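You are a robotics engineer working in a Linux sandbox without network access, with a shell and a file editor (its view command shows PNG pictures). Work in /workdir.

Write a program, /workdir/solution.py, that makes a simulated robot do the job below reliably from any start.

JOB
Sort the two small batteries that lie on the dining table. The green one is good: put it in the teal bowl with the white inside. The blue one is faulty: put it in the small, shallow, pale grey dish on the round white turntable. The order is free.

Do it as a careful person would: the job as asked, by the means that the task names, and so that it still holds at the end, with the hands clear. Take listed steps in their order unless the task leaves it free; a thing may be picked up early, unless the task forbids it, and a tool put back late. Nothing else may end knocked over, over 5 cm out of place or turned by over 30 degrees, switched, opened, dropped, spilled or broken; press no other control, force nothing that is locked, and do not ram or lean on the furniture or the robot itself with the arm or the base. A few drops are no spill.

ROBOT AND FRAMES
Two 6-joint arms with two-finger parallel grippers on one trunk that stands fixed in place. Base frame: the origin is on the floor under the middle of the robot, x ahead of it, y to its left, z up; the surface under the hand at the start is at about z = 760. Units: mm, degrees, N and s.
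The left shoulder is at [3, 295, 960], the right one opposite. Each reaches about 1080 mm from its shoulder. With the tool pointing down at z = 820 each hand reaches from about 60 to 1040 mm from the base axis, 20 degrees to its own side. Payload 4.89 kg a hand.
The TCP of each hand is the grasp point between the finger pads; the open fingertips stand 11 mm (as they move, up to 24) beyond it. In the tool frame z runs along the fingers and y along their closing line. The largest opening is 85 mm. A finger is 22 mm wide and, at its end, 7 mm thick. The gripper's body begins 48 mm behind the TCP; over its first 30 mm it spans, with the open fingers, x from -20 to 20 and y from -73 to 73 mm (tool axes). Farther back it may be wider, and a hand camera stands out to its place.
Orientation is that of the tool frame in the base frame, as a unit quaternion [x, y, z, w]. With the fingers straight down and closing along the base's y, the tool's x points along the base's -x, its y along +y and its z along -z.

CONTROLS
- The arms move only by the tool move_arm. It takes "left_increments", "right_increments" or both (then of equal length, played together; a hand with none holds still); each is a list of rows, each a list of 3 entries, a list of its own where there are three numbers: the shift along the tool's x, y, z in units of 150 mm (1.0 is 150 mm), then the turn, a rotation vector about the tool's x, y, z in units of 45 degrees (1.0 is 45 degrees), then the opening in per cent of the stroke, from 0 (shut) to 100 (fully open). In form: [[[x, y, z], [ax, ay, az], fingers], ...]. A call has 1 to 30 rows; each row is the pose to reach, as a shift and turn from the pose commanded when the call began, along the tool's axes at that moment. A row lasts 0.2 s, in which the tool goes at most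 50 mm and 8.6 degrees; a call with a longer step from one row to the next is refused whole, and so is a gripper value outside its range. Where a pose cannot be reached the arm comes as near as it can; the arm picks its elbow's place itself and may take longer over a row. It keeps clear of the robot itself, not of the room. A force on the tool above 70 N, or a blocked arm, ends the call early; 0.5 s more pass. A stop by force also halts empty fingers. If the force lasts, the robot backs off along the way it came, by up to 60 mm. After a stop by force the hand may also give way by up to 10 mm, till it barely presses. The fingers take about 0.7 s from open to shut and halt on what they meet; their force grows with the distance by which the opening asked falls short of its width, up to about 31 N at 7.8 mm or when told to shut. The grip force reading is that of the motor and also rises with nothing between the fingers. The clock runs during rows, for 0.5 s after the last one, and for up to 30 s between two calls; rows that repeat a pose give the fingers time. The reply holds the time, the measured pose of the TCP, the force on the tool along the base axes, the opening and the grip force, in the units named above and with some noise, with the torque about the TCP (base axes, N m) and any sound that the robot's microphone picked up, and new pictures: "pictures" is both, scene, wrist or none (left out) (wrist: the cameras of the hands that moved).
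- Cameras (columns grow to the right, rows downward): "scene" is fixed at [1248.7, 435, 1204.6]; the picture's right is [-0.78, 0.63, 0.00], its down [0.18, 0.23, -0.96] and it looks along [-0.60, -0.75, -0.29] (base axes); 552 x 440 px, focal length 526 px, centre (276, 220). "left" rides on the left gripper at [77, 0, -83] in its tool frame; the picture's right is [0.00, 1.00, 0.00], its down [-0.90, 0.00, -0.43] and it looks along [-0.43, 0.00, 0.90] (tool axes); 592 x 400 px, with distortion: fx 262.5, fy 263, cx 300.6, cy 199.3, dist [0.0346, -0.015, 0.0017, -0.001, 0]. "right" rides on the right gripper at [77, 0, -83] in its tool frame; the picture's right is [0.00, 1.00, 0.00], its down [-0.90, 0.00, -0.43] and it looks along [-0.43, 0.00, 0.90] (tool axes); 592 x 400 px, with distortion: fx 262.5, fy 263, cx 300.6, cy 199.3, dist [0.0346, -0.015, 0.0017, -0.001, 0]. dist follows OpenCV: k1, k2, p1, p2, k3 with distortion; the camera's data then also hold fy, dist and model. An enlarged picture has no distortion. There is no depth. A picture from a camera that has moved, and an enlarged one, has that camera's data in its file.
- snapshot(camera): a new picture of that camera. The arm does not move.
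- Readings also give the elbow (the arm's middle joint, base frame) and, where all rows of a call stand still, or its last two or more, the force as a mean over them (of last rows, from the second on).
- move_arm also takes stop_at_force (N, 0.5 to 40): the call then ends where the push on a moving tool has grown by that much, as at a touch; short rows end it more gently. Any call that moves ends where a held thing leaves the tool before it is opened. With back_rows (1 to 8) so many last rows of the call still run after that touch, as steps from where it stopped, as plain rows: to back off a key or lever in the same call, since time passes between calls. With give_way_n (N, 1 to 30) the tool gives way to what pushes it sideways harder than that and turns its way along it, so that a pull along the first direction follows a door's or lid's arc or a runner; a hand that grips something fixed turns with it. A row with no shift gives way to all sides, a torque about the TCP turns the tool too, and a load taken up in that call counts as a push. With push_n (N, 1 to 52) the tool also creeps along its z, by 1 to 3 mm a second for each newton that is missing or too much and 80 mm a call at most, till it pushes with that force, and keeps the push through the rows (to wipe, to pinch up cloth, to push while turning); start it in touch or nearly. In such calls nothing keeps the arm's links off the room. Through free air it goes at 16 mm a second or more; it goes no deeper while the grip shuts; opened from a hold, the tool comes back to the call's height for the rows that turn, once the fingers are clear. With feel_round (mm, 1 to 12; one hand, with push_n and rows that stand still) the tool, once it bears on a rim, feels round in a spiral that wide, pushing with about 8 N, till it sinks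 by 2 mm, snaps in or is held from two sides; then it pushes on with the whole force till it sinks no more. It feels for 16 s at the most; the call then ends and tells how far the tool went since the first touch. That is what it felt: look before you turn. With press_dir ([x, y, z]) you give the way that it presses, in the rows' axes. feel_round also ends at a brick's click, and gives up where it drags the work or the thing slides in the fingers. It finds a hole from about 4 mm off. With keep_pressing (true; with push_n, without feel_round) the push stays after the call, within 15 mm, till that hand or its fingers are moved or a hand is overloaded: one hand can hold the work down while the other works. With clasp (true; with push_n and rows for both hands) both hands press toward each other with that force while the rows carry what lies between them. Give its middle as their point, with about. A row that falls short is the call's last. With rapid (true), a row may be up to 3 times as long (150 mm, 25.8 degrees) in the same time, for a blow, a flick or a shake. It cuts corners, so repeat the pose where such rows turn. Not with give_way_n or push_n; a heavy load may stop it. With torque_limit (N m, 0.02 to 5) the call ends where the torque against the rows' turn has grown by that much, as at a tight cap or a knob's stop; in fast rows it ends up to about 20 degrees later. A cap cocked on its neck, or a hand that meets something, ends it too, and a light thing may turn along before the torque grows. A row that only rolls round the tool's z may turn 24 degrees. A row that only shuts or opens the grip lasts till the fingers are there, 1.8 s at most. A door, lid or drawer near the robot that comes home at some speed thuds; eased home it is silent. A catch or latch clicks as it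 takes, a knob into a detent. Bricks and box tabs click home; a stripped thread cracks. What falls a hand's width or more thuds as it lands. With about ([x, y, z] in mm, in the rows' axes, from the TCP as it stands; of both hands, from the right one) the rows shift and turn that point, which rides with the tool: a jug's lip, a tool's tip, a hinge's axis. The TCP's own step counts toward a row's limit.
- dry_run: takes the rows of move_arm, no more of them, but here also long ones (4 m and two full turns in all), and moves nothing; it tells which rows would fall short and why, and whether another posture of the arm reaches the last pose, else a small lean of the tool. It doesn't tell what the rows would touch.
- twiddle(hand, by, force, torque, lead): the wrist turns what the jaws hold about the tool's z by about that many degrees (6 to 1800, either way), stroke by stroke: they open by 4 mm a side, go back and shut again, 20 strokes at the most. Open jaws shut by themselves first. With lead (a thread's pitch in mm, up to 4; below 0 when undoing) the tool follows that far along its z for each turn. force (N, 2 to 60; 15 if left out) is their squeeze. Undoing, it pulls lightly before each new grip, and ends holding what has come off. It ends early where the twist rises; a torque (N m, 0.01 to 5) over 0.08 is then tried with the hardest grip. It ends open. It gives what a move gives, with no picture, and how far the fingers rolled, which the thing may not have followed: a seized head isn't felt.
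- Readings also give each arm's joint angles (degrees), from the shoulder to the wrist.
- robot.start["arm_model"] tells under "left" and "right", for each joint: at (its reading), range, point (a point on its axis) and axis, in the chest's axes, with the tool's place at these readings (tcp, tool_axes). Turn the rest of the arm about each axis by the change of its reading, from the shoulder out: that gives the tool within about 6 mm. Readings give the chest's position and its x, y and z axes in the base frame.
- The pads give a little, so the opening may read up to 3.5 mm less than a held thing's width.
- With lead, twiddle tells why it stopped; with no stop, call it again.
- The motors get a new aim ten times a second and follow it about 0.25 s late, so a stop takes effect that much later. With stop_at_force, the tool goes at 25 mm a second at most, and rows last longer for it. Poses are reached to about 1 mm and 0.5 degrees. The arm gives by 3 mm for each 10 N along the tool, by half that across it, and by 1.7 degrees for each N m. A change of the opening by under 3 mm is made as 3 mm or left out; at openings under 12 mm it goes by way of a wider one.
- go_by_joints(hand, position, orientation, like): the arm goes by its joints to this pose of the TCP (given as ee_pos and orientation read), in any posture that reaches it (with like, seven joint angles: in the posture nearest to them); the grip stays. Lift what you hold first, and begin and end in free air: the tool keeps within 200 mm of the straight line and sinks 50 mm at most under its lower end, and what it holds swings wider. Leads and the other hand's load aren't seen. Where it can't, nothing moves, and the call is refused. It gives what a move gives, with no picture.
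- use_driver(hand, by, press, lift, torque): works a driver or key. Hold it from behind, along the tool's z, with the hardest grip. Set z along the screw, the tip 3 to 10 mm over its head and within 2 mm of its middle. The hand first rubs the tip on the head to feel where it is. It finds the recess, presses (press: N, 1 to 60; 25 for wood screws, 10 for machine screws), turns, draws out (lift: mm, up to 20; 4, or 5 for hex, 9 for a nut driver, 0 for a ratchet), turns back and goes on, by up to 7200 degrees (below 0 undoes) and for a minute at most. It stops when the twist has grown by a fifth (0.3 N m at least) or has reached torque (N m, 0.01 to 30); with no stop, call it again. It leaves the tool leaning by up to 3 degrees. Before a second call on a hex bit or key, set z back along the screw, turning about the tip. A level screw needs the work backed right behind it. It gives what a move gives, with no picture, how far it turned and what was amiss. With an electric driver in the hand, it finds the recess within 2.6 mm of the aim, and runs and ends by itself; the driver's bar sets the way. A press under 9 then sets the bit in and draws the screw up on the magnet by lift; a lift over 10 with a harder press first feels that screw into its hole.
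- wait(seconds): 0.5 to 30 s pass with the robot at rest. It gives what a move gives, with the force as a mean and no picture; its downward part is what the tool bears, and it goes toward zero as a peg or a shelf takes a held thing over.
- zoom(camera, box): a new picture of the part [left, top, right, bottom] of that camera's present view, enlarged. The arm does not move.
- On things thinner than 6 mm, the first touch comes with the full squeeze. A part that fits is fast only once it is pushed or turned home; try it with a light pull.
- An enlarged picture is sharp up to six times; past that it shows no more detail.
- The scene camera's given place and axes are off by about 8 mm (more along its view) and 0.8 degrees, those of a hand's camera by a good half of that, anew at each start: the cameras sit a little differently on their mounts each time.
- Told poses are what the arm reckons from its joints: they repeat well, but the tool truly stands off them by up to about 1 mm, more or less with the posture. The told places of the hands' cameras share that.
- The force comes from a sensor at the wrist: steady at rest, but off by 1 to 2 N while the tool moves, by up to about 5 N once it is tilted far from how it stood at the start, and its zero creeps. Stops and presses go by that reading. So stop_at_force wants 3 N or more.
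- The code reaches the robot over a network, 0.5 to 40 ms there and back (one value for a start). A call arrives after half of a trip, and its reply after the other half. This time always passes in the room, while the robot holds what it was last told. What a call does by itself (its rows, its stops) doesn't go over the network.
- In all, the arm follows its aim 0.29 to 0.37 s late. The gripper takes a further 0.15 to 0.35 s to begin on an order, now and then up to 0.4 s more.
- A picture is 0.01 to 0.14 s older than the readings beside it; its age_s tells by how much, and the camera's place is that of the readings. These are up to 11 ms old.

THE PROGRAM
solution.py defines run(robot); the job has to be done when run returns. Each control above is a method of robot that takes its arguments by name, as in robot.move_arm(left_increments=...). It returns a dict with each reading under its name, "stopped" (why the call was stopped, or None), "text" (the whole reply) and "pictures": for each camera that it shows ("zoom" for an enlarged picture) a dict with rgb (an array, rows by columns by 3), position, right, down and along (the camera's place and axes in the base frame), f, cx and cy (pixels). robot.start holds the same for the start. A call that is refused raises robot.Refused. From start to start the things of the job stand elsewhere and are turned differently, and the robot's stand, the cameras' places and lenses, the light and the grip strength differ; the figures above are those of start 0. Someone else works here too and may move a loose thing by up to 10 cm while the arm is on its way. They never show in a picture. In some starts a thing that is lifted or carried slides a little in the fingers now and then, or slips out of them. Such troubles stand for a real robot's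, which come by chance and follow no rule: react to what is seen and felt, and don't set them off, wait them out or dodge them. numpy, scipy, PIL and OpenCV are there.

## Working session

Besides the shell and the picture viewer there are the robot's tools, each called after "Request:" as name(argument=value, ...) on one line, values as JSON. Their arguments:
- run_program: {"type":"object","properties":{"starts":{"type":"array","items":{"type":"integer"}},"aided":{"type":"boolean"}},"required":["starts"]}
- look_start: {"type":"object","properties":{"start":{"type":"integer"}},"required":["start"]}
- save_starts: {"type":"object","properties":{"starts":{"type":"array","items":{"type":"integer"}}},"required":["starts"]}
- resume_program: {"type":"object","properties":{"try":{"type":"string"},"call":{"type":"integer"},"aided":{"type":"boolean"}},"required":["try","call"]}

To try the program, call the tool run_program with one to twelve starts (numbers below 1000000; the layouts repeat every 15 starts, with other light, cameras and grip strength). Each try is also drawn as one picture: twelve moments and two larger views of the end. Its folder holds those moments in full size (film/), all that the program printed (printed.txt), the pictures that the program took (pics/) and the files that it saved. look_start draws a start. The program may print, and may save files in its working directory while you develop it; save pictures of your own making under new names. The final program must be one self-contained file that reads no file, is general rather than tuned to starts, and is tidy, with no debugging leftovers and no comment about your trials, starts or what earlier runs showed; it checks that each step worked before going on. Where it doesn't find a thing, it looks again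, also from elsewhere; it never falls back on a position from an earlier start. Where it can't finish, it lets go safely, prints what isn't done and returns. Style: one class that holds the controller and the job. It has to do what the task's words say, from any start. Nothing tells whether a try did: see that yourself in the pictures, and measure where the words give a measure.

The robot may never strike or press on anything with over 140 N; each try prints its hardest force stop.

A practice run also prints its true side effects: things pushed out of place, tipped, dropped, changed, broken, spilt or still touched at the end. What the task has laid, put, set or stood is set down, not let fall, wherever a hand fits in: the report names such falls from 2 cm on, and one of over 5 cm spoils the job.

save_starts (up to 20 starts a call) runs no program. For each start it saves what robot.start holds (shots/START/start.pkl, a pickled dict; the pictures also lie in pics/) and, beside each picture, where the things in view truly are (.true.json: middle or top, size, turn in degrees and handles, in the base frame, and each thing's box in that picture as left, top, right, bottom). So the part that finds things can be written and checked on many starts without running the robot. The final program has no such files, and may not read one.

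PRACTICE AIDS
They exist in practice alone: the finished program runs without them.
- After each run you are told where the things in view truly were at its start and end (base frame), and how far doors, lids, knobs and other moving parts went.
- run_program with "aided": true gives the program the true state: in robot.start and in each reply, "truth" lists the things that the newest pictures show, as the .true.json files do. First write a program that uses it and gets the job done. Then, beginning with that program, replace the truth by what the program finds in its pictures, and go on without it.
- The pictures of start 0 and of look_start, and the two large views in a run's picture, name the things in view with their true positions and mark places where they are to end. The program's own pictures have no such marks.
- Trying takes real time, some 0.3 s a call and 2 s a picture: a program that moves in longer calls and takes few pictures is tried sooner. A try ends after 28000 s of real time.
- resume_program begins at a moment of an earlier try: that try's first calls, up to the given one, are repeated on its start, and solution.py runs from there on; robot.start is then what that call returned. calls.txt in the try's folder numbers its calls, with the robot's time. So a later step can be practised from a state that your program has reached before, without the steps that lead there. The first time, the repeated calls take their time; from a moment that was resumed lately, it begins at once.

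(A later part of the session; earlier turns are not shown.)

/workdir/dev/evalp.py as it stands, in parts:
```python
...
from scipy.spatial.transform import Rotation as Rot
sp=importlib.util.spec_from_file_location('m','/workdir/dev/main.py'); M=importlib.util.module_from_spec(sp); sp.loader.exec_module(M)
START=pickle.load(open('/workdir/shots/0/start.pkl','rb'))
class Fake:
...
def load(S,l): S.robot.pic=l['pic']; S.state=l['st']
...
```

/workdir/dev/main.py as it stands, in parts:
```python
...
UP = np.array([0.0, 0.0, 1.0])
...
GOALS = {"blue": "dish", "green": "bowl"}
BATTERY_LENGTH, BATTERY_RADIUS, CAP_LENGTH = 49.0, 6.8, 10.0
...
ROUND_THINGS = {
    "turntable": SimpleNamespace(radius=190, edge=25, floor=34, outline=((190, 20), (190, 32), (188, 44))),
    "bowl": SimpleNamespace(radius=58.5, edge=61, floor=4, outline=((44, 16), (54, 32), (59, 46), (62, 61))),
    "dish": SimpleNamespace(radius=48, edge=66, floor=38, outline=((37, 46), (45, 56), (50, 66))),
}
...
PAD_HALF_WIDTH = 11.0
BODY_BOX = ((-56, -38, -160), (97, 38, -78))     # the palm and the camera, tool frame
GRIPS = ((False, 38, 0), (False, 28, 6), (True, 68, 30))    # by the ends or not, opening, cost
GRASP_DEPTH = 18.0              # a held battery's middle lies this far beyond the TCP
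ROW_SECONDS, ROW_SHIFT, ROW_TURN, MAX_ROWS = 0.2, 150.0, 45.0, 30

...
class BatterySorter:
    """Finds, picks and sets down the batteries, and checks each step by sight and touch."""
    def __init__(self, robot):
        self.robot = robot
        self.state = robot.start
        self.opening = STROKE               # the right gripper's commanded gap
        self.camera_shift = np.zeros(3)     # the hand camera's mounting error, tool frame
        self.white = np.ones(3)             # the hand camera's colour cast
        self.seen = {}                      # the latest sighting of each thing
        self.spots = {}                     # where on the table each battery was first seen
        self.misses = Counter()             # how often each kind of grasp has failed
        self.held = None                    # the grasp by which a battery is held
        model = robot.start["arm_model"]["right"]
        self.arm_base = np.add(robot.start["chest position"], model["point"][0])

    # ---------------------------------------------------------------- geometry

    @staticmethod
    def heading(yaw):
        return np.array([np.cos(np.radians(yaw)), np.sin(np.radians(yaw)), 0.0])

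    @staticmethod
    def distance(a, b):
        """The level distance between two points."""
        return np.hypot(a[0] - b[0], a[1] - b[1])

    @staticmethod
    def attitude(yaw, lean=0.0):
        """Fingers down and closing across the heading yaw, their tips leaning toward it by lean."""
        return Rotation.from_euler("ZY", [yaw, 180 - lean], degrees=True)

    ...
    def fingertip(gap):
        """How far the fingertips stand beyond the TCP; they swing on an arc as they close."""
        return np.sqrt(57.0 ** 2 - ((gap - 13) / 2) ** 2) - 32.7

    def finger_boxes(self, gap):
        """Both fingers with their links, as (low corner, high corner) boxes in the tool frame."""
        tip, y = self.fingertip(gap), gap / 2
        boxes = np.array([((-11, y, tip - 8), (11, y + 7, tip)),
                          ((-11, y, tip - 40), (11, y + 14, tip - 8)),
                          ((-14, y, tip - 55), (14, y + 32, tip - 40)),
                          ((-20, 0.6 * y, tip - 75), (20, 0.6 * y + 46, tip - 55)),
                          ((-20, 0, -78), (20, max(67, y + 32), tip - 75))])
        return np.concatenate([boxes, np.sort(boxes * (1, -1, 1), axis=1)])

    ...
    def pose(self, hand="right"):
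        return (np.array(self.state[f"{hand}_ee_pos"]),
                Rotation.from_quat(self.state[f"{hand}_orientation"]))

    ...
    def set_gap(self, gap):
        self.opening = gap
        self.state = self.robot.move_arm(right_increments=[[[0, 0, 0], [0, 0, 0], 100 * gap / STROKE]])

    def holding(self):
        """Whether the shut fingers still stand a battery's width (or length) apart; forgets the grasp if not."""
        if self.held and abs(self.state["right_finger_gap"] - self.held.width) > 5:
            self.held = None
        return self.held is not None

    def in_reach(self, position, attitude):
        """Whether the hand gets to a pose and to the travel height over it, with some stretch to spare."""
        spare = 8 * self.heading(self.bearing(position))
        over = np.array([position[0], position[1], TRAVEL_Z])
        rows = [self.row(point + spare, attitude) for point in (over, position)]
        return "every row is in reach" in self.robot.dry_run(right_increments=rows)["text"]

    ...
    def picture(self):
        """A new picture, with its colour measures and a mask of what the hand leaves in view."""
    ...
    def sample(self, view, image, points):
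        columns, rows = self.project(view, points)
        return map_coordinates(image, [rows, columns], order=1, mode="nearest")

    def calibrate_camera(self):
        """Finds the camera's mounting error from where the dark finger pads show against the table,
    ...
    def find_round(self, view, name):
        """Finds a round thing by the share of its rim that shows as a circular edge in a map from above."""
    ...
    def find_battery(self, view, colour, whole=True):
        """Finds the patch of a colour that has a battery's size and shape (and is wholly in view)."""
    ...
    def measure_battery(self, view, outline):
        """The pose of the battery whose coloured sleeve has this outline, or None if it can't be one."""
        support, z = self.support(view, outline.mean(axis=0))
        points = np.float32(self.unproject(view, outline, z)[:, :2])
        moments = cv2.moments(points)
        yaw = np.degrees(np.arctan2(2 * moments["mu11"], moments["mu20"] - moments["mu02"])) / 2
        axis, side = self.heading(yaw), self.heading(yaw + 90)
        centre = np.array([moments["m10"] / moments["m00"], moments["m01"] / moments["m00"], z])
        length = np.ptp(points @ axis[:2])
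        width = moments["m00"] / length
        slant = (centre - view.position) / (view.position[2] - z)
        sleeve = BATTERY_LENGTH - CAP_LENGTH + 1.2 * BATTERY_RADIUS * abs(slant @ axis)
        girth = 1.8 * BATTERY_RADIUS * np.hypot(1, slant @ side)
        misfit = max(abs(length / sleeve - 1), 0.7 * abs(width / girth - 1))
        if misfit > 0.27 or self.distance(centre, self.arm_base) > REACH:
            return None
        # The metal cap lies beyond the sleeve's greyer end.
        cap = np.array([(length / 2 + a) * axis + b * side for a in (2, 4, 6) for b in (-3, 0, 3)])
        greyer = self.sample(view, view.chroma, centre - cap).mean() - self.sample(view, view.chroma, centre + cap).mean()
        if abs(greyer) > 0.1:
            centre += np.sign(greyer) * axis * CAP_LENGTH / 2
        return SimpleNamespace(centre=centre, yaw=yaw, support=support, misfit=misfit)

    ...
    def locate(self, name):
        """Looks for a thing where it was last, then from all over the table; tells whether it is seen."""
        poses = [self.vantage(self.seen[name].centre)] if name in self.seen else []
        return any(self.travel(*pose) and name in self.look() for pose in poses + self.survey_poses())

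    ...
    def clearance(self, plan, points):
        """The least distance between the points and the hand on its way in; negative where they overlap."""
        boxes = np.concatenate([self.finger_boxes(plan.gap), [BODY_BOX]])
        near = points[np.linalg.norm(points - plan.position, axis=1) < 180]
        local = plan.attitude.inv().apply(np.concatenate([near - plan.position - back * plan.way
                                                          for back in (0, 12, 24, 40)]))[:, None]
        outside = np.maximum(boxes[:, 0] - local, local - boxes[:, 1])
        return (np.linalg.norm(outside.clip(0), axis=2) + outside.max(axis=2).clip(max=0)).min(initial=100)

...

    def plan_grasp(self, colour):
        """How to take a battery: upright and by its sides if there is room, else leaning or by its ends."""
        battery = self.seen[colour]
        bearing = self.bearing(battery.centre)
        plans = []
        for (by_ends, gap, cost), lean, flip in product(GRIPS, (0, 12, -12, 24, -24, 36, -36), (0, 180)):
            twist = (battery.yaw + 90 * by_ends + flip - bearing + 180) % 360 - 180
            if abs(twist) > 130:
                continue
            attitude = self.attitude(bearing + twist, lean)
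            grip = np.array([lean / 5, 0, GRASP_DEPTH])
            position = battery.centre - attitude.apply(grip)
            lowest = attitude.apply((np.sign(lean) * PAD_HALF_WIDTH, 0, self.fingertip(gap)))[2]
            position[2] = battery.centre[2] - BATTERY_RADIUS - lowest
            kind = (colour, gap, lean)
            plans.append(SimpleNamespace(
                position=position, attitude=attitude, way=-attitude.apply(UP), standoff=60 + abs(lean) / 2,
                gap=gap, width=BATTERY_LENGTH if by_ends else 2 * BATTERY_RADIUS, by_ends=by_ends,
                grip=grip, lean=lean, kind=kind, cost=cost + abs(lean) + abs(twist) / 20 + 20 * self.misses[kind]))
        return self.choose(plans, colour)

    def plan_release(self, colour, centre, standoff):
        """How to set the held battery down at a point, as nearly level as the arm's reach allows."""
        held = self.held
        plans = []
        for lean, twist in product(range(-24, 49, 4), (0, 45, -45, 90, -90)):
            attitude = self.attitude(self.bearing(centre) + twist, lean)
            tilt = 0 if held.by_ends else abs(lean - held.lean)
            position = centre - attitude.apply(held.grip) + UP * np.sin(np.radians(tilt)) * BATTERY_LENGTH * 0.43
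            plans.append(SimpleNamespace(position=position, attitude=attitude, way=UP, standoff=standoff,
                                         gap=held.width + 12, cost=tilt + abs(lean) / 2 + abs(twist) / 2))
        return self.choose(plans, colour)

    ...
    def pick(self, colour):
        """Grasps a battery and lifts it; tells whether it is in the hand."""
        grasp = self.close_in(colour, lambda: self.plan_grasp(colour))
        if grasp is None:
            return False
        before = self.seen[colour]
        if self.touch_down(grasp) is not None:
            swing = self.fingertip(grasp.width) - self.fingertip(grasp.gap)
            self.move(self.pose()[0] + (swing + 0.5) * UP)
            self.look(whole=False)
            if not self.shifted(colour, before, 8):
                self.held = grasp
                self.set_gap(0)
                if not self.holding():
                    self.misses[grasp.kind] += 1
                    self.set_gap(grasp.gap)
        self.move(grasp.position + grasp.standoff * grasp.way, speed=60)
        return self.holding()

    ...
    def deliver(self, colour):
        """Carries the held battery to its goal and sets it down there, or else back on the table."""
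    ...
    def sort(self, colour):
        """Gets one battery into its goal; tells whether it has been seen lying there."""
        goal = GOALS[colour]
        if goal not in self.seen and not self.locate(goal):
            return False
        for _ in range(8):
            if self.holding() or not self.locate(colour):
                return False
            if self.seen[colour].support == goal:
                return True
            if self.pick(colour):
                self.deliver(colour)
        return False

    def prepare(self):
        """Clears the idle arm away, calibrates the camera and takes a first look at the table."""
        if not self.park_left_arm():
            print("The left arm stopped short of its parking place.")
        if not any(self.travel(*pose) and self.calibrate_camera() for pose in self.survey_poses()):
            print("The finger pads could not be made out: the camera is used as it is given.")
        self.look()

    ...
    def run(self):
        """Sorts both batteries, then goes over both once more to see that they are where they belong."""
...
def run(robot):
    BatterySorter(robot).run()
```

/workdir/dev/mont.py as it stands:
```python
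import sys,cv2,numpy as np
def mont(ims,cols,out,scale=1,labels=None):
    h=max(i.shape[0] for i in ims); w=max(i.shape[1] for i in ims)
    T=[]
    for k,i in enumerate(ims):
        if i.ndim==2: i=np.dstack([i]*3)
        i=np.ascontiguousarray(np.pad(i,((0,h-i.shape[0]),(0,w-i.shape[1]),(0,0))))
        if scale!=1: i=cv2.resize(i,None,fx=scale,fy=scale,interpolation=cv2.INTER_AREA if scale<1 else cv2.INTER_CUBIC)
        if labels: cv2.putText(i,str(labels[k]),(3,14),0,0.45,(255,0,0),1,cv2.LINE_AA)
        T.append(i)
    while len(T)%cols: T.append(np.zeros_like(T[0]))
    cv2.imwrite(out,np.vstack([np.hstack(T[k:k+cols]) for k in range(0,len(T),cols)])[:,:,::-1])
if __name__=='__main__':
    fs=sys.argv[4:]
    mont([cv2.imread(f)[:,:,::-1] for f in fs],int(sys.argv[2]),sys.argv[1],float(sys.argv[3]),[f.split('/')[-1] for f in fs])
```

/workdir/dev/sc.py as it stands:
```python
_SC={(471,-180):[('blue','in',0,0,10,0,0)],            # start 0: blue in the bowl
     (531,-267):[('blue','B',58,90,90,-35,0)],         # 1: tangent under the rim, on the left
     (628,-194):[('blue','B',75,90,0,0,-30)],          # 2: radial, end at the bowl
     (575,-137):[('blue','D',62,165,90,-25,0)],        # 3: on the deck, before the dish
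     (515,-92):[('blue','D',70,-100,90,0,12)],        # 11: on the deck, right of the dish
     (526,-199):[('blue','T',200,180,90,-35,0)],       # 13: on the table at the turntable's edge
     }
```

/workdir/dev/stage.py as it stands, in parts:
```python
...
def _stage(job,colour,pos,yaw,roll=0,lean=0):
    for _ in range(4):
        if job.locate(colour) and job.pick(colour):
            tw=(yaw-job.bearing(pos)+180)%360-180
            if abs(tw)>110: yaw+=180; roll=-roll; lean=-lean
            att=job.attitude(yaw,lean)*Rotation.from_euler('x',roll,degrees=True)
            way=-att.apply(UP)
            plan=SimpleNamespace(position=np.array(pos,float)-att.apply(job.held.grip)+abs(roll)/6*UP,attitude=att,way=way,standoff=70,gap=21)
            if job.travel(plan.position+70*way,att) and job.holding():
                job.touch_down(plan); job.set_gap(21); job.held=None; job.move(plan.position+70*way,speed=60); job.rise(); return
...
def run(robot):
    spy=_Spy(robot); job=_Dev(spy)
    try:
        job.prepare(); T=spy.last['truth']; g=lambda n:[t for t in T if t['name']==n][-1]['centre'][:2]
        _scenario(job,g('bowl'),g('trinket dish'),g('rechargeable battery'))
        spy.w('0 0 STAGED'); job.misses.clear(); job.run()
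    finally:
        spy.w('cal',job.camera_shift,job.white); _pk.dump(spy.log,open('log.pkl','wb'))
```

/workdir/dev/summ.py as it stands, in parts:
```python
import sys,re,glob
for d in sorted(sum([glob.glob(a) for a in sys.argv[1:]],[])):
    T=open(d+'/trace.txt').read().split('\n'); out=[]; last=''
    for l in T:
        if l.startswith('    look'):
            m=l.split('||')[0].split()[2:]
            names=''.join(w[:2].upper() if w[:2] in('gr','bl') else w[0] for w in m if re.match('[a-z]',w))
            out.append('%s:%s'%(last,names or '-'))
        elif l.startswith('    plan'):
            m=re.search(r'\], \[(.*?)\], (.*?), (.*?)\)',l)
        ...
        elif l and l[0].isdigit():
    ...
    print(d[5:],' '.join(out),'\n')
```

```bash
cd /workdir && tail -n 1 runs/007_*/trace.txt | grep -v "^$"; sed 's/the force on the tool changed by as much.*/TOUCH/' runs/007_start123/trace.txt | cut -c1-215 | sed -n '51,72p'; cat > /tmp/a.py <<'E'
import sys; sys.path.insert(0,'dev')
import pickle,numpy as np
from mont import mont
L=pickle.load(open('runs/007_start123/log.pkl','rb'))
L2=pickle.load(open('runs/007_start133/log.pkl','rb'))
L3=pickle.load(open('runs/007_start121/log.pkl','rb'))
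k2=[k for k,l in enumerate(L2) if l['tag']=='pick.close_in'][0]
P=[(L,18),(L,19),(L,20),(L,23),(L2,k2-1),(L2,k2),(L3,14),(L3,15),(L3,16)]
mont([l[k]['pic']['rgb'] for l,k in P],3,'/tmp/m.png',0.9,[k for l,k in P])
E
python3 /tmp/a.py
```

```text
==> runs/007_start120/trace.txt <==
cal [ 3. -1. -3.] [1.0630661 0.9987084 0.9355117]
==> runs/007_start121/trace.txt <==
cal [-1.  0.  1.] [1.0933776  0.992305   0.90860724]
==> runs/007_start122/trace.txt <==
cal [-1.  0.  1.] [1.0683677 0.9879922 0.9408724]
==> runs/007_start123/trace.txt <==
cal [ 6.  0. -8.] [1.0480723 1.0160044 0.9335907]
==> runs/007_start131/trace.txt <==
cal [-1.  1.  1.] [1.0705742  0.99340224 0.9328469 ]
==> runs/007_start133/trace.txt <==
cal [1. 1. 3.] [1.0701332  0.99147326 0.9353382 ]
59 89.1 pick.touch_down [940.1, -225.1, 816.8] gap 38.1 F [0.0, -0.5, 0.7] stopped in row 8 (right hand): TOUCH
60 90.1 pick [940.2, -225.1, 819.1] gap 38.1 F [0.2, 0.1, 0.3]   
    look 17 blue[941, -223, 801]/70/turntable || TRUE re[742, -105, 767]/-45/0 bo[601, -318, 791]/-45/0 re[938, -232, 800]/-109/2 tr[1050, -205, 810]/-117/0
62 92.0 pick.set_gap [940.2, -225.1, 819.0] gap 14.0 F [0.3, 0.1, 0.4]   
63 93.8 pick [940.4, -224.9, 876.3] gap 14.0 F [-0.4, -0.5, -0.5]   
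    plan ([1041.0, -209.0, 830.0], [-168.0, 24.0, -180.0], 25.6, 9.4)
87 95.7 deliver.close_in.travel.rise [939.8, -224.7, 900.0] gap 14.0 F [0.1, -0.3, -0.3]   
88 98.3 deliver.close_in.travel [1041.3, -208.3, 900.7] gap 14.0 F [0.9, -0.9, -0.5]   
89 100.5 deliver.close_in.travel [1040.7, -208.8, 869.6] gap 14.0 F [1.1, -1.1, -0.3]   
    look 18 dish[1045, -207, 805] || TRUE re[742, -105, 767]/-45/0 bo[601, -318, 791]/-45/0 re[1041, -209, 849]/-168/24 tr[1050, -205, 810]/-117/0
91 102.2 deliver.close_in [1037.6, -209.2, 870.3] gap 14.0 F [0.9, -1.0, -0.4]   
92 104.6 deliver.set_down.touch_down [1039.3, -209.0, 838.6] gap 14.0 F [1.5, -1.1, 2.9]   
93 106.2 deliver.set_down.touch_down [1038.7, -209.2, 835.8] gap 14.0 F [1.9, -0.7, 2.3] stopped in row 5 (right hand): TOUCH
    look 19  || TRUE re[742, -105, 767]/-45/0 bo[601, -318, 791]/-45/0 re[1039, -209, 815]/-168/25 tr[1041, -206, 818]/-114/26
95 108.0 deliver.set_down [1038.2, -208.8, 869.1] gap 14.0 F [0.5, -0.8, -0.3]   
96 109.3 deliver.locate.travel.rise [1038.3, -208.3, 900.4] gap 14.0 F [0.6, -1.4, 0.0]   
97 111.3 deliver.locate.travel [920.1, -234.2, 979.8] gap 14.0 F [0.6, -1.0, -0.5]   
    look 20  || TRUE re[742, -105, 767]/-45/0 bo[601, -318, 791]/-45/0 re[919, -235, 960]/-168/20 tr[1049, -205, 810]/-117/0
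99 115.2 deliver.locate.travel [560.0, -221.5, 1089.9] gap 14.0 F [-0.1, -0.6, -0.2]   
    look 21 bowl[602, -319, 771] green[744, -106, 767]/-44/table || TRUE re[742, -105, 767]/-45/0 bo[601, -318, 791]/-45/0 re[552, -221, 1071]/-180/2 tr[1049, -205, 810]/-117/0
101 117.7 deliver.locate.travel [720.7, -200.3, 1049.6] gap 14.0 F [-0.5, -0.7, -0.3]   
    look 22 bowl[604, -318, 771] green[743, -105, 767]/-45/table || TRUE re[742, -105, 767]/-45/0 bo[601, -318, 791]/-45/0 re[713, -200, 1031]/180/2 tr[1049, -205, 810]/-117/0
```

View /tmp/m.png

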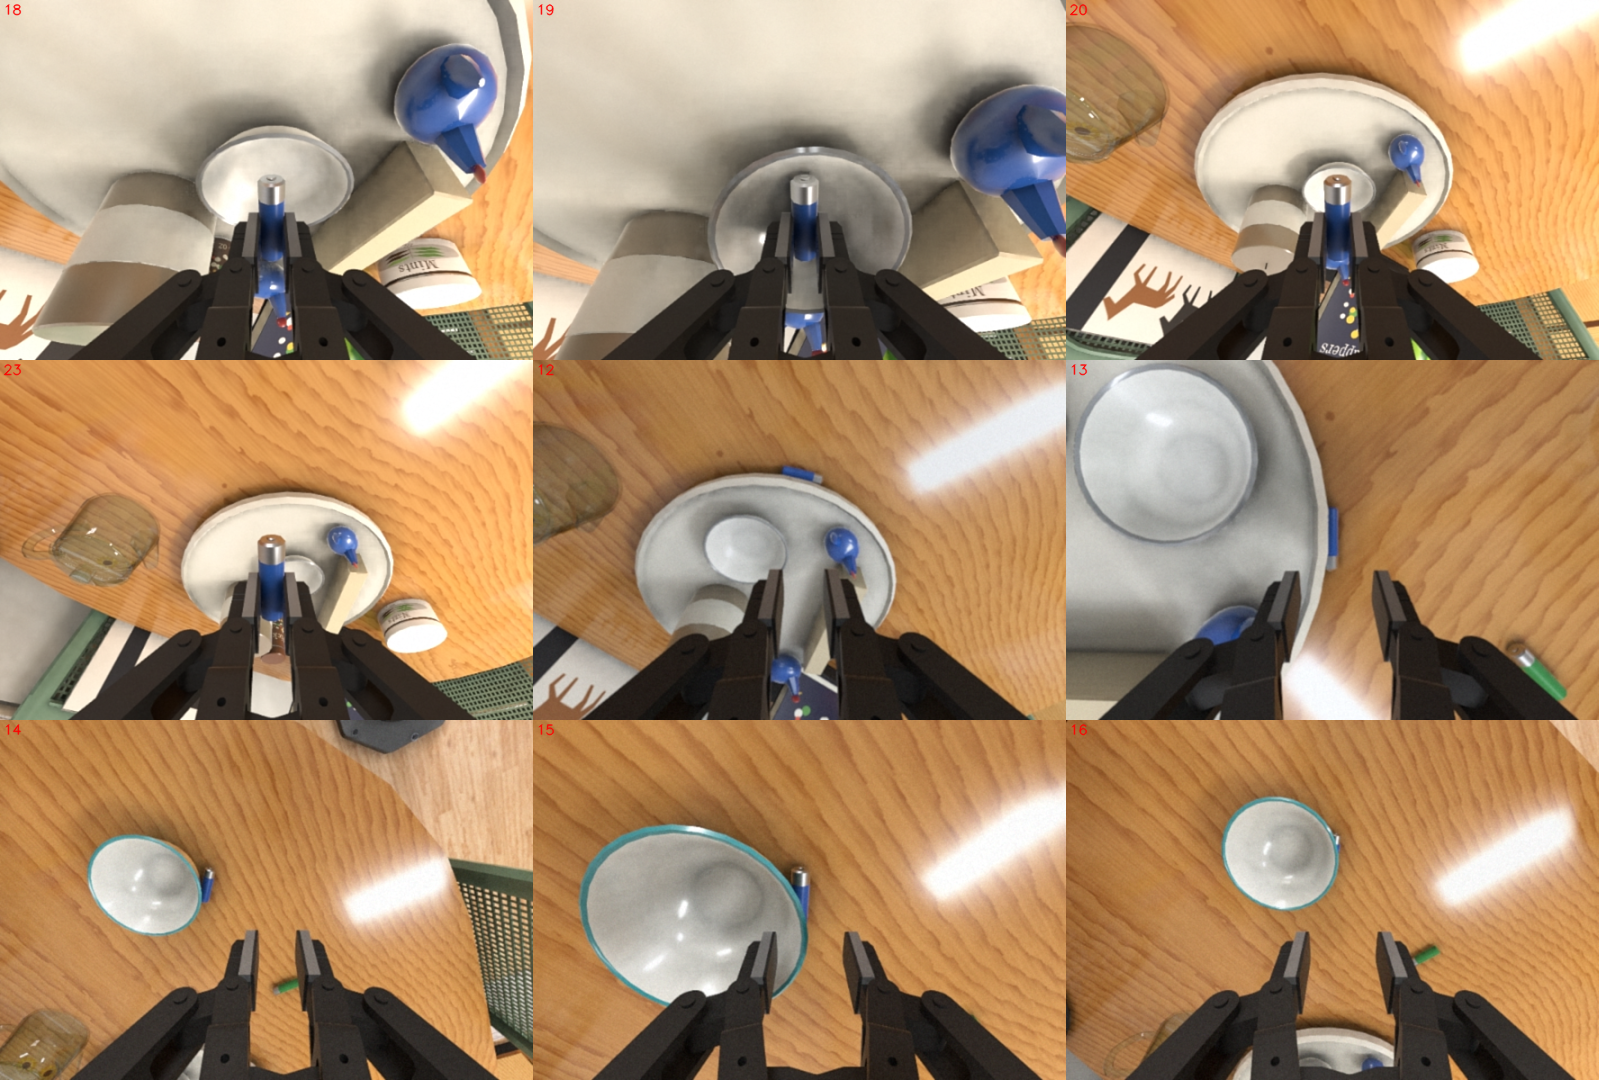

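```bash
cd /workdir && python3 - <<'E'
s=open('dev/main.py').read()
def rep(a,b):
    global s
    assert s.count(a)==1,(s.count(a),a)
    s=s.replace(a,b)
rep("GRIPS = ((False, 38, 0), (False, 28, 6), (True, 68, 30))    #","GRIPS = ((False, 38, 0), (False, 28, 12), (True, 68, 40))   #")
rep('''        """The least distance between the points and the hand on its way in; negative where they overlap."""
        boxes = np.concatenate([self.finger_boxes(plan.gap), [BODY_BOX]])
''','''        """The least distance between the points and the hand as it comes in and shuts; negative on overlap."""
        jaw = ((-PAD_HALF_WIDTH, -plan.gap / 2, -50), (PAD_HALF_WIDTH, plan.gap / 2, self.fingertip(plan.gap)))
        boxes = np.concatenate([self.finger_boxes(plan.gap), [jaw, BODY_BOX]])
''')
rep('''    def plan_grasp(self, colour):
        """How to take a battery: upright and by its sides if there is room, else leaning or by its ends."""
        battery = self.seen[colour]
        bearing = self.bearing(battery.centre)
        plans = []
        for (by_ends, gap, cost), lean, flip in product(GRIPS, (0, 12, -12, 24, -24, 36, -36), (0, 180)):
''','''    def reaching_lean(self, point):
        """The least outward lean (up to 24) with which the hand gets a battery to a point."""
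        for lean in range(0, 24, 4):
            attitude = self.attitude(self.bearing(point), lean)
            if self.in_reach(point - attitude.apply(self.grip_point(lean)), attitude):
                return lean
        return 24

    def plan_grasp(self, colour):
        """How to take a battery: by its sides, leaning as the hand will have to at the goal, so that it
        comes down level there; where there is no room for that, with another lean or by its ends."""
        battery = self.seen[colour]
        bearing = self.bearing(battery.centre)
        wanted = self.reaching_lean(self.seen[GOALS[colour]].centre)
        plans = []
        for (by_ends, gap, cost), lean, flip in product(GRIPS, {wanted, *range(-36, 37, 12)}, (0, 180)):
''')
rep('''            grip = np.array([lean / 5, 0, GRASP_DEPTH])
            position = battery.centre - attitude.apply(grip)
''','''            position = battery.centre - attitude.apply(self.grip_point(lean))
''')
rep('''            kind = (colour, gap, lean)
            plans.append(SimpleNamespace(
                position=position, attitude=attitude, way=-attitude.apply(UP), standoff=60 + abs(lean) / 2,
                gap=gap, width=BATTERY_LENGTH if by_ends else 2 * BATTERY_RADIUS, by_ends=by_ends,
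                grip=grip, lean=lean, kind=kind, cost=cost + abs(lean) + abs(twist) / 20 + 20 * self.misses[kind]))
''','''            cost += abs(lean if by_ends else lean - wanted) + abs(twist) / 20 + 10 * self.misses[colour, gap]
            plans.append(SimpleNamespace(
                position=position, attitude=attitude, way=-attitude.apply(UP), standoff=60 + abs(lean) / 2, gap=gap,
                width=BATTERY_LENGTH if by_ends else 2 * BATTERY_RADIUS, by_ends=by_ends, lean=lean, cost=cost))
''')
rep('''            attitude = self.attitude(self.bearing(centre) + twist, lean)
            tilt = 0 if held.by_ends else abs(lean - held.lean)
            position = centre - attitude.apply(held.grip) + UP * np.sin(np.radians(tilt)) * BATTERY_LENGTH * 0.43
            plans.append(SimpleNamespace(position=position, attitude=attitude, way=UP, standoff=standoff,
                                         gap=held.width + 12, cost=tilt + abs(lean) / 2 + abs(twist) / 2))
''','''            yaw = self.bearing(centre) + twist
            attitude = self.attitude(yaw, lean)
            tilt = 0 if held.by_ends else lean - held.lean
            # A tilted battery touches with one end, which has to land near the middle or the dish would tip.
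            offset = np.sin(np.radians(tilt)) * BATTERY_LENGTH * 0.43 * (np.sign(tilt) * UP + self.heading(yaw))
            position = centre + offset - attitude.apply(self.grip_point(held.lean))
            plans.append(SimpleNamespace(position=position, attitude=attitude, way=UP, standoff=standoff,
                                         gap=held.width + 12, cost=abs(tilt) + abs(lean) / 2 + abs(twist) / 2))
''')
rep('''    def finger_boxes(self, gap):''','''    @staticmethod
    def grip_point(lean):
        """Where the middle of a battery that is taken with this lean lies in the tool frame."""
        return np.array([lean / 5, 0.0, 18.0])

    def finger_boxes(self, gap):''')
rep("GRASP_DEPTH = 18.0              # a held battery's middle lies this far beyond the TCP\n","")
rep('''                if not self.holding():
                    self.misses[grasp.kind] += 1
                    self.set_gap(grasp.gap)
''','''                if not self.holding():
                    self.set_gap(grasp.gap)
''')
rep('''            if self.pick(colour):
                self.deliver(colour)
        return False
''','''            if self.pick(colour):
                self.deliver(colour)
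            else:
                self.misses[colour, self.opening] += 1
        return False
''')
rep("self.misses = Counter()             # how often each kind of grasp has failed","self.misses = Counter()             # how often each battery was missed with each opening")
open('dev/main.py','w').write(s)
t=open('dev/stage.py').read()
t=t.replace("job.held.grip","job.grip_point(job.held.lean)").replace("job.misses.clear(); job.run()","job.misses.clear(); job.prepare=lambda:None; del job.reaching_lean; job.run()")
t=t.replace("        job.prepare(); T=","        job.reaching_lean=lambda p:0; job.prepare(); job.locate('dish'); T=")
open('dev/stage.py','w').write(t)
E
cat dev/main.py dev/hook.py > solution.py; python3 -c "import ast;ast.parse(open('/workdir/solution.py').read())"
```

```text
(no output)
```

Request:
run_program(starts=[135,136,137,139,145,147], aided=true)

```text
start 135: the program ran to its end; ended at 99 s after 72 calls; force stops 0; side effects: none; picture: runs/008_start135/film.png
truly, at the start (base frame, mm): rechargeable battery middle [742.0, -105.0, 767.0], turned -45.0 degrees; bowl middle [601.0, -318.0, 791.0], turned -45.0 degrees; rechargeable battery middle [471.0, -180.0, 767.0], turned -160.0 degrees; trinket dish middle [998.0, -256.0, 810.0], turned -115.0 degrees
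truly, at the end (base frame, mm): rechargeable battery middle [599.0, -320.0, 771.0], turned 11.0 degrees; bowl middle [601.0, -318.0, 791.0], turned -45.0 degrees; rechargeable battery middle [999.0, -261.0, 805.0], turned -170.0 degrees; trinket dish middle [998.0, -256.0, 810.0], turned -115.0 degrees; glass teapot lid middle [976.0, -480.0, 862.0], turned -45.0 degrees; pepper shaker middle [969.0, -145.0, 821.0], turned 45.0 degrees
truly, parts that move: lazy susan turntable turns from 0 (shut) to 360 (open) degrees: -70 at the start, -70 to -70 on the way, -70 at the end
Done: the blue battery is in the dish.
Done: the green battery is in the bowl.

start 136: the program ran to its end; ended at 117 s after 85 calls; force stops 0; side effects: none; picture: runs/008_start136/film.png
truly, at the start (base frame, mm): rechargeable battery middle [742.0, -176.0, 767.0], turned -45.0 degrees; bowl middle [601.0, -389.0, 791.0], turned -45.0 degrees; rechargeable battery middle [531.0, -267.0, 767.0], turned 136.0 degrees; trinket dish middle [998.0, -327.0, 810.0], turned -115.0 degrees
truly, at the end (base frame, mm): rechargeable battery middle [599.0, -389.0, 771.0], turned 3.0 degrees; bowl middle [601.0, -389.0, 791.0], turned -45.0 degrees; rechargeable battery middle [998.0, -329.0, 805.0], turned -177.0 degrees; trinket dish middle [998.0, -327.0, 810.0], turned -115.0 degrees; pepper shaker middle [969.0, -216.0, 821.0], turned 45.0 degrees
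truly, parts that move: lazy susan turntable turns from 0 (shut) to 360 (open) degrees: -70 at the start, -70.1 to -70 on the way, -70.1 at the end
Done: the blue battery is in the dish.
Done: the green battery is in the bowl.

start 137: the program ran to its end; ended at 101 s after 77 calls; force stops 0; side effects: none; picture: runs/008_start137/film.png
truly, at the start (base frame, mm): rechargeable battery middle [742.0, -105.0, 767.0], turned -45.0 degrees; bowl middle [601.0, -318.0, 791.0], turned -45.0 degrees; rechargeable battery middle [628.0, -194.0, 767.0], turned 154.0 degrees; trinket dish middle [998.0, -256.0, 810.0], turned -115.0 degrees
truly, at the end (base frame, mm): rechargeable battery middle [599.0, -318.0, 771.0], turned 11.0 degrees; bowl middle [601.0, -318.0, 791.0], turned -45.0 degrees; rechargeable battery middle [997.0, -254.0, 805.0], turned -170.0 degrees; trinket dish middle [997.0, -256.0, 810.0], turned -115.0 degrees; glass teapot lid middle [976.0, -480.0, 862.0], turned -45.0 degrees; pepper shaker middle [969.0, -145.0, 821.0], turned 45.0 degrees
truly, parts that move: lazy susan turntable turns from 0 (shut) to 360 (open) degrees: -70 at the start, -70.2 to -70 on the way, -70.2 at the end
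Done: the blue battery is in the dish.
Done: the green battery is in the bowl.

start 139: the program ran to its end; ended at 123 s after 95 calls; force stops 0; side effects: none; picture: runs/008_start139/film.png
truly, at the start (base frame, mm): rechargeable battery middle [777.0, -70.0, 767.0], turned -45.0 degrees; bowl middle [637.0, -283.0, 791.0], turned -45.0 degrees; rechargeable battery middle [662.0, -116.0, 767.0], turned -140.0 degrees; trinket dish middle [1033.0, -221.0, 810.0], turned -115.0 degrees
truly, at the end (base frame, mm): rechargeable battery middle [633.0, -283.0, 771.0], turned 14.0 degrees; bowl middle [637.0, -283.0, 791.0], turned -45.0 degrees; rechargeable battery middle [1026.0, -221.0, 808.0], turned -167.0 degrees; trinket dish middle [1032.0, -220.0, 810.0], turned -114.0 degrees; glass teapot lid middle [1011.0, -445.0, 862.0], turned -45.0 degrees; pepper shaker middle [1005.0, -110.0, 821.0], turned 45.0 degrees
truly, parts that move: lazy susan turntable turns from 0 (shut) to 360 (open) degrees: -70 at the start, -70.2 to -70 on the way, -70.2 at the end
Done: the blue battery is in the dish.
Done: the green battery is in the bowl.

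start 145: the program ran to its end; ended at 105 s after 76 calls; force stops 0; side effects: none; picture: runs/008_start145/film.png
truly, at the start (base frame, mm): rechargeable battery middle [777.0, -70.0, 767.0], turned -45.0 degrees; bowl middle [637.0, -283.0, 791.0], turned -45.0 degrees; rechargeable battery middle [572.0, -170.0, 767.0], turned -19.0 degrees; trinket dish middle [1033.0, -221.0, 810.0], turned -115.0 degrees
truly, at the end (base frame, mm): rechargeable battery middle [632.0, -282.0, 771.0], turned 13.0 degrees; bowl middle [637.0, -283.0, 791.0], turned -45.0 degrees; rechargeable battery middle [1033.0, -223.0, 805.0], turned 12.0 degrees; trinket dish middle [1033.0, -221.0, 810.0], turned -115.0 degrees; glass teapot lid middle [1011.0, -445.0, 862.0], turned -45.0 degrees; pepper shaker middle [1005.0, -110.0, 821.0], turned 45.0 degrees
truly, parts that move: lazy susan turntable turns from 0 (shut) to 360 (open) degrees: -70 at the start, -70 to -70 on the way, -70 at the end
Done: the blue battery is in the dish.
Done: the green battery is in the bowl.

start 147: the program ran to its end; ended at 114 s after 92 calls; force stops 0; side effects: none; picture: runs/008_start147/film.png
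truly, at the start (base frame, mm): rechargeable battery middle [777.0, -70.0, 767.0], turned -45.0 degrees; bowl middle [637.0, -283.0, 791.0], turned -45.0 degrees; rechargeable battery middle [573.0, -197.0, 767.0], turned 134.0 degrees; trinket dish middle [1033.0, -221.0, 810.0], turned -115.0 degrees
truly, at the end (base frame, mm): rechargeable battery middle [634.0, -284.0, 771.0], turned 13.0 degrees; bowl middle [637.0, -283.0, 791.0], turned -45.0 degrees; rechargeable battery middle [1025.0, -223.0, 808.0], turned -169.0 degrees; trinket dish middle [1031.0, -221.0, 810.0], turned -115.0 degrees; glass teapot lid middle [1011.0, -445.0, 862.0], turned -45.0 degrees; pepper shaker middle [1005.0, -109.0, 821.0], turned 45.0 degrees; glass teapot middle [1010.0, -457.0, 807.0], turned 85.0 degrees
truly, parts that move: lazy susan turntable turns from 0 (shut) to 360 (open) degrees: -70 at the start, -70.3 to -70 on the way, -70.3 at the end
Done: the blue battery is in the dish.
Done: the green battery is in the bowl.
```

```bash
cd /workdir && python3 dev/summ.py 'runs/008*'; for s in 135 136 137 139 145 147; do echo == $s; grep -B8 -A2 -m1 "set_down.set_gap" runs/008_start$s/trace.txt | grep "look\|touch_down" | sed 's/stopped in.*/TOUCH/; s/TRUE re\[[^ ]* [^ ]* [^ ]* bo\[[^ ]* [^ ]* [^ ]*//' | cut -c1-200; done; sed 's/stopped in.*changed.*/TOUCH/' runs/008_start147/trace.txt | cut -c1-230 | sed -n '5,34p'
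```

```text
008_start135 i:BLbGRt L:BLbGR L:bdGR L:BLbGR P(12,38,66.5) p:BLGR p:BL P(12,25.6,8.2) d:d d:d L:BLd L:dGR P(0,38,100.0) p:GR p:GR P(0,25.6,4.8) d:b d:b L:bGR L:BLd L:bGR 

008_start136 i:BLbdGRt L:BLbGR P(8,38,56.4) p:BLGR p:- L:BLbGR P(8,38,24.3) p:BLGR p:BL P(8,25.6,8.2) d:d d:d L:BLd L:dGR P(0,38,100.0) p:GR p:GR P(0,25.6,4.8) d:b d:b L:bGR L:BLd L:bGR 

008_start137 i:BLbGRt L:BLbGR L:BLbdGR L:BLbGR P(12,38,6.4) p:BLb p:BLGR P(12,25.6,8.2) d:d d:d L:BLd L:dGR P(0,38,100.0) p:GR p:GR P(0,25.6,4.7) d:b P(0,25.6,4.8) d:b d:b L:bGR L:BLd L:bGR 

008_start139 i:BLbt L:BLb L:BLbdGR L:BLbGR P(20,38,11.0) p:BL p:GR L:BLbGR P(20,38,62.6) p:BL p:BL P(20,25.6,7.4) d:d d:d L:BLd L:dGR P(0,38,100.0) p:GR p:GR P(0,25.6,4.8) d:b d:b L:bGR L:BLd L:bGR 

008_start145 i:BLt L:BLb L:bGR L:d L:BLbGR P(20,38,35.2) p:BL p:BL P(20,25.6,7.4) d:d d:d L:BLd L:dGR P(0,38,100.0) p:GR p:GR P(0,25.6,4.7) d:b d:b L:bGR L:BLd L:bGR 

008_start147 i:BLbGRt L:BLbGR L:bGR L:d L:BLbGR P(24,38,41.4) p:BLb P(24,38,41.8) p:BLb p:BL P(24,25.6,6.2) d:d d:d L:BLd L:BLdGR P(0,38,100.0) p:GR p:GR P(0,25.6,4.7) d:b P(0,25.6,4.7) d:b d:b L:bGR L:BLd L:bGR 

== 135
    look 7 dish[995, -259, 805] ||  re[992, -260, 844]/-170/3 tr[998, -256, 810]/-115/0
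33 43.5 deliver.set_down.touch_down [993.3, -259.8, 830.9] gap 13.9 F [-0.5, 0.6, -0.5]   
34 44.7 deliver.set_down.touch_down [993.7, -259.7, 829.9] gap 13.6 F [-0.6, 0.5, -0.4] TOUCH
    look 8 dish[993, -258, 805] ||  re[992, -260, 808]/-170/15 tr[998, -256, 810]/-115/0
== 136
    look 8 dish[995, -329, 805] ||  re[987, -326, 843]/-174/0 tr[998, -327, 810]/-115/0
46 61.8 deliver.set_down.touch_down [994.8, -328.9, 830.3] gap 14.0 F [0.1, -0.1, 0.0]   
47 63.2 deliver.set_down.touch_down [995.1, -328.7, 828.8] gap 14.0 F [0.9, 0.5, 0.2] TOUCH
    look 9 dish[995, -329, 805] ||  re[994, -328, 809]/-174/1 tr[998, -327, 810]/-115/0
== 137
    look 7 dish[996, -257, 805] ||  re[988, -256, 844]/-170/0 tr[998, -256, 810]/-115/0
33 41.0 deliver.set_down.touch_down [994.8, -256.9, 831.4] gap 14.0 F [0.0, -0.5, -0.5]   
34 42.5 deliver.set_down.touch_down [995.2, -256.9, 827.2] gap 14.0 F [0.1, -0.4, 0.9] TOUCH
    look 8 dish[997, -257, 805] ||  re[994, -257, 807]/-170/10 tr[998, -256, 810]/-115/0
== 139
    look 10 dish[1031, -221, 805] ||  re[1024, -227, 843]/-168/1 tr[1033, -221, 810]/-115/0
56 65.3 deliver.set_down.touch_down [1028.5, -221.1, 832.0] gap 14.1 F [0.1, -0.5, 2.5]   
57 66.7 deliver.set_down.touch_down [1028.4, -220.9, 830.3] gap 14.1 F [0.5, -0.3, 1.6] TOUCH
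    look 11 dish[1029, -221, 805] ||  re[1025, -222, 810]/-169/3 tr[1032, -220, 810]/-114/0
== 145
    look 8 dish[1031, -223, 805] ||  re[1027, -222, 843]/11/1 tr[1033, -221, 810]/-115/0
37 47.5 deliver.set_down.touch_down [1029.0, -223.6, 830.8] gap 14.0 F [1.3, 0.6, 0.3]   
38 49.0 deliver.set_down.touch_down [1029.1, -223.6, 828.7] gap 14.0 F [1.8, 1.1, 1.8] TOUCH
    look 9 dish[1031, -222, 805] ||  re[1030, -223, 808]/12/2 tr[1033, -221, 810]/-115/0
== 147
    look 9 dish[1032, -222, 805] ||  re[1024, -226, 842]/-169/1 tr[1033, -221, 810]/-115/0
48 53.0 deliver.set_down.touch_down [1028.9, -222.8, 831.9] gap 14.0 F [0.5, 0.7, 2.5]   
49 54.3 deliver.set_down.touch_down [1029.2, -222.5, 829.1] gap 14.0 F [0.0, 0.5, -0.2] TOUCH
    look 10 dish[1033, -222, 805] ||  re[1025, -223, 810]/-169/6 tr[1031, -221, 810]/-115/0
6 8.2 locate.travel [559.8, -220.6, 1090.2] gap 85.3 F [0.0, -0.2, 0.1]   
    look 2 blue[574, -199, 767]/-46/table bowl[640, -285, 771] green[780, -72, 767]/-44/table || TRUE re[777, -70, 767]/-45/0 bo[637, -283, 791]/-45/0 re[573, -197, 767]/134/0 tr[1033, -221, 810]/-115/0
8 10.8 locate.travel [720.5, -198.9, 1049.7] gap 85.3 F [-0.2, -0.2, 0.0]   
    look 3 bowl[638, -285, 771] green[779, -72, 767]/-45/table || TRUE re[777, -70, 767]/-45/0 bo[637, -283, 791]/-45/0 re[573, -197, 767]/134/0 tr[1033, -221, 810]/-115/0
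10 13.2 locate.travel [849.6, -241.0, 1010.5] gap 85.3 F [-0.4, 0.4, -0.1]   
    look 4 dish[1032, -225, 805] || TRUE re[777, -70, 767]/-45/0 bo[637, -283, 791]/-45/0 re[573, -197, 767]/134/0 tr[1033, -221, 810]/-115/0
12 16.2 locate.travel [574.4, -197.2, 979.9] gap 85.3 F [0.4, -0.4, 0.3]   
    look 5 blue[575, -198, 767]/-45/table bowl[638, -284, 771] green[780, -70, 767]/-41/table || TRUE re[777, -70, 767]/-45/0 bo[637, -283, 791]/-45/0 re[573, -197, 767]/134/0 tr[1033, -221, 810]/-115/0
    plan ([573.0, -196.0, 785.0], [134.0, 24.0, 180.0], 38, 41.4)
21 19.8 pick.close_in.travel [552.9, -175.0, 900.2] gap 38.2 F [-1.1, 0.5, 0.5]   
22 22.6 pick.close_in.travel [552.4, -174.5, 850.7] gap 38.2 F [-0.8, 0.7, 0.7]   
    look 6 blue[578, -204, 767]/-45/table bowl[644, -287, 771] || TRUE re[777, -70, 767]/-45/0 bo[637, -283, 791]/-45/0 re[573, -197, 767]/134/0 tr[1033, -221, 810]/-115/0
    plan ([576.0, -201.0, 785.0], [135.0, 24.0, 180.0], 38, 41.8)
31 24.9 pick.close_in.travel.rise [552.3, -174.3, 899.9] gap 38.2 F [-1.0, 0.6, -0.5]   
32 25.9 pick.close_in.travel [555.0, -180.0, 900.0] gap 38.2 F [-1.0, 1.0, 0.1]   
33 28.8 pick.close_in.travel [555.4, -180.9, 851.6] gap 38.2 F [-1.1, 0.5, 0.6]   
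    look 7 blue[577, -203, 767]/-45/table bowl[644, -287, 771] || TRUE re[777, -70, 767]/-45/0 bo[637, -283, 791]/-45/0 re[573, -197, 767]/134/0 tr[1033, -221, 810]/-115/0
35 30.3 pick.close_in [554.6, -180.3, 850.7] gap 38.2 F [-1.0, 0.4, 0.8]   
36 34.2 pick.touch_down [573.0, -197.9, 793.2] gap 38.2 F [-1.2, 0.2, 0.2]   
37 36.1 pick.touch_down [575.6, -201.2, 785.6] gap 38.2 F [-1.4, 0.7, 0.8] TOUCH
38 37.2 pick [575.4, -201.1, 787.4] gap 38.2 F [-1.2, 0.6, 0.2]   
    look 8 blue[580, -205, 767]/-45/table || TRUE re[777, -70, 767]/-45/0 bo[637, -283, 791]/-45/0 re[573, -197, 767]/134/0 tr[1033, -221, 810]/-115/0
40 39.1 pick.set_gap [575.5, -201.0, 787.4] gap 14.0 F [-1.5, 0.6, -0.1]   
41 41.1 pick [554.8, -180.3, 850.9] gap 14.0 F [-0.5, 0.3, -0.6]   
    plan ([1029.0, -225.0, 823.0], [-169.0, 24.0, -180.0], 25.6, 6.2)
43 42.7 deliver.close_in.travel.rise [554.1, -179.7, 900.0] gap 14.0 F [-1.0, 0.7, -0.6]   
44 46.6 deliver.close_in.travel [1029.5, -224.2, 902.0] gap 14.0 F [-0.2, 0.5, -0.2]   
45 49.0 deliver.close_in.travel [1028.8, -224.9, 863.3] gap 14.0 F [0.1, 0.8, 0.0]   
    look 9 dish[1032, -222, 805] || TRUE re[777, -70, 767]/-45/0 bo[637, -283, 791]/-45/0 re[1024, -226, 842]/-169/1 tr[1033, -221, 810]/-115/0
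47 50.5 deliver.close_in [1029.5, -223.0, 863.1] gap 14.0 F [0.1, 0.3, -0.3]   
```

```bash
cd /workdir && cat > /tmp/a.py <<'E'
import sys; sys.path.insert(0,'dev')
import pickle,numpy as np,cv2,glob,collections
from evalp import *
R=collections.defaultdict(list)
for f in sorted(glob.glob('runs/00[4568]*/log.pkl')):
    L=pickle.load(open(f,'rb')); S=M.BatterySorter(Fake()); load(S,L[0]); S.calibrate_camera()
    for l in L:
        B=[t for t in l['truth'] if 'battery' in t['name']]
        if len(B)<2: continue
        load(S,l); v=S.picture()
        for col,t in zip(('green','blue'),B):
            c=np.array(t['centre'],float)
            if c[2]>768 or np.linalg.norm(c-v.position)>330 or S.state['right_finger_gap']<20: continue
            th=S.find_battery(v,col,whole=S.pose()[0][2]>800)
            if th is None or S.distance(th.centre,c)>15: continue
            ax=S.heading(t['yaw']); sl=(c-v.position)/(v.position[2]-c[2])
            R[col].append((sl@ax,(th.centre-c)@ax,S.sample(v,v.chroma,(c+ax*20)[None])[0]))
for col,a in R.items():
    a=np.array(a); print(col,'chroma at +end',np.median(a[:,2]))
    for lo in np.arange(-1.25,1.25,.25):
        b=a[(a[:,0]>=lo)&(a[:,0]<lo+.25)]
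        if len(b): print('  slant %.2f n %d err %.1f +- %.1f'%(b[:,0].mean(),len(b),np.median(b[:,1]),b[:,1].std()))
E
python3 /tmp/a.py
```

```text
green chroma at +end 0.058667026460170746
  slant 0.09 n 28 err 0.3 +- 1.8
  slant 0.44 n 41 err 1.2 +- 1.4
  slant 0.66 n 30 err 1.6 +- 1.2
  slant 0.79 n 17 err 0.1 +- 1.6
  slant 1.17 n 2 err 0.3 +- 0.5
blue chroma at +end 0.05897884629666805
  slant -1.04 n 2 err -6.5 +- 1.7
  slant -0.87 n 13 err -4.3 +- 1.5
  slant -0.65 n 26 err -3.1 +- 2.0
  slant -0.41 n 29 err -2.6 +- 1.9
  slant -0.12 n 26 err -0.4 +- 2.3
  slant 0.16 n 14 err 0.4 +- 1.7
  slant 0.42 n 14 err 1.2 +- 1.5
  slant 0.65 n 11 err 2.1 +- 1.3
  slant 0.80 n 6 err 1.5 +- 1.1
```

```bash
cd /workdir && python3 - <<'E'
s=open('dev/main.py').read()
a='''            centre += np.sign(greyer) * axis * CAP_LENGTH / 2
'''
assert s.count(a)==1
s=s.replace(a,a+'''        centre -= axis * (slant @ axis) * BATTERY_RADIUS / 2    # a slanting view shows the top, not the axis
''')
open('dev/main.py','w').write(s)
E
cat > /tmp/b.py <<'E'
import sys; sys.path.insert(0,'/workdir/dev')
import pickle,numpy as np,cv2,glob,collections
from evalp import *
from types import SimpleNamespace as NS
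C=[(66,48),(64,48),(64,49),(62,49),(63,50)]
def work(f):
    L=pickle.load(open(f,'rb')); S=M.BatterySorter(Fake()); load(S,L[0]); S.calibrate_camera(); out=[]
    D=np.array([t for t in L[0]['truth'] if t['name']=='trinket dish'][0]['centre'],float)
    S.seen['turntable']=NS(centre=D+(102,41,0))
    for l in L:
        load(S,l); v=S.picture(); d=np.linalg.norm(v.position-D)
        a=np.linspace(0,6.28,40); ring=D+np.column_stack([48*np.cos(a),48*np.sin(a),0*a+16])
        if S.sample(v,v.clear,ring).mean()<.5 or d>480: continue
        for c in C:
            sh=M.ROUND_THINGS['dish']; sh.edge,sh.radius=c
            S.find_round(v,'dish'); sc,b=S.dbg; cell=sh.radius/36
            out.append((c,'near' if d<200 else 'mid' if d<340 else 'far',sc[b],300+b[0]*cell-D[0],-750+b[1]*cell-D[1]))
    return out
from multiprocessing import Pool
A=sum(Pool(2).map(work,sorted(glob.glob('runs/00[68]*/log.pkl'))),[])
for w in ('near','mid','far'):
  for c in C:
    a=np.array([r[2:] for r in A if r[0]==c and r[1]==w]); g=a[a[:,0]>.55]
    print(w,c,len(g),len(a),'score %.2f min %.2f ex %.1f+-%.1f ey %.1f+-%.1f'%(a[:,0].mean(),a[:,0].min(),g[:,1].mean(),g[:,1].std(),g[:,2].mean(),g[:,2].std()))
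E
python3 /tmp/b.py
```

```text
near (66, 48) 32 32 score 0.81 min 0.71 ex -2.6+-1.4 ey -1.3+-0.9
near (64, 48) 32 32 score 0.81 min 0.72 ex -1.1+-1.7 ey -1.0+-0.9
near (64, 49) 32 32 score 0.82 min 0.72 ex -0.3+-1.7 ey -0.9+-1.0
near (62, 49) 32 32 score 0.81 min 0.71 ex 1.1+-2.1 ey -0.5+-0.9
near (63, 50) 32 32 score 0.81 min 0.70 ex 1.1+-2.0 ey -0.8+-1.2
mid (66, 48) 28 29 score 0.75 min 0.54 ex -3.5+-2.1 ey -2.2+-1.2
mid (64, 48) 29 29 score 0.73 min 0.55 ex -2.6+-2.8 ey -1.9+-1.4
mid (64, 49) 28 29 score 0.77 min 0.54 ex -1.6+-2.0 ey -1.7+-1.3
mid (62, 49) 28 29 score 0.76 min 0.54 ex 0.4+-2.1 ey -1.6+-1.3
mid (63, 50) 29 29 score 0.78 min 0.55 ex -0.7+-2.3 ey -1.4+-1.4
far (66, 48) 20 20 score 0.65 min 0.57 ex -5.9+-3.0 ey -0.3+-2.1
far (64, 48) 20 20 score 0.63 min 0.56 ex -5.0+-4.3 ey -0.9+-2.3
far (64, 49) 20 20 score 0.66 min 0.56 ex -2.8+-2.8 ey -0.5+-1.9
far (62, 49) 20 20 score 0.65 min 0.57 ex -0.6+-2.9 ey -1.2+-1.8
far (63, 50) 20 20 score 0.68 min 0.56 ex -0.8+-2.6 ey -0.3+-1.8
```

```bash
cd /workdir && sed -i 's/"dish": SimpleNamespace(radius=48, edge=66,/"dish": SimpleNamespace(radius=49.5, edge=63,/' dev/main.py && python3 - <<'E'
t=open('dev/stage.py').read()
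t=t.replace("job.prepare(); job.locate('dish'); T=spy.last['truth'];","job.prepare(); T=spy.last['truth']; job.locate('dish');")
open('dev/stage.py','w').write(t)
E
cat dev/main.py dev/hook.py dev/sc.py dev/stage.py > solution.py
```

```text
(no output)
```

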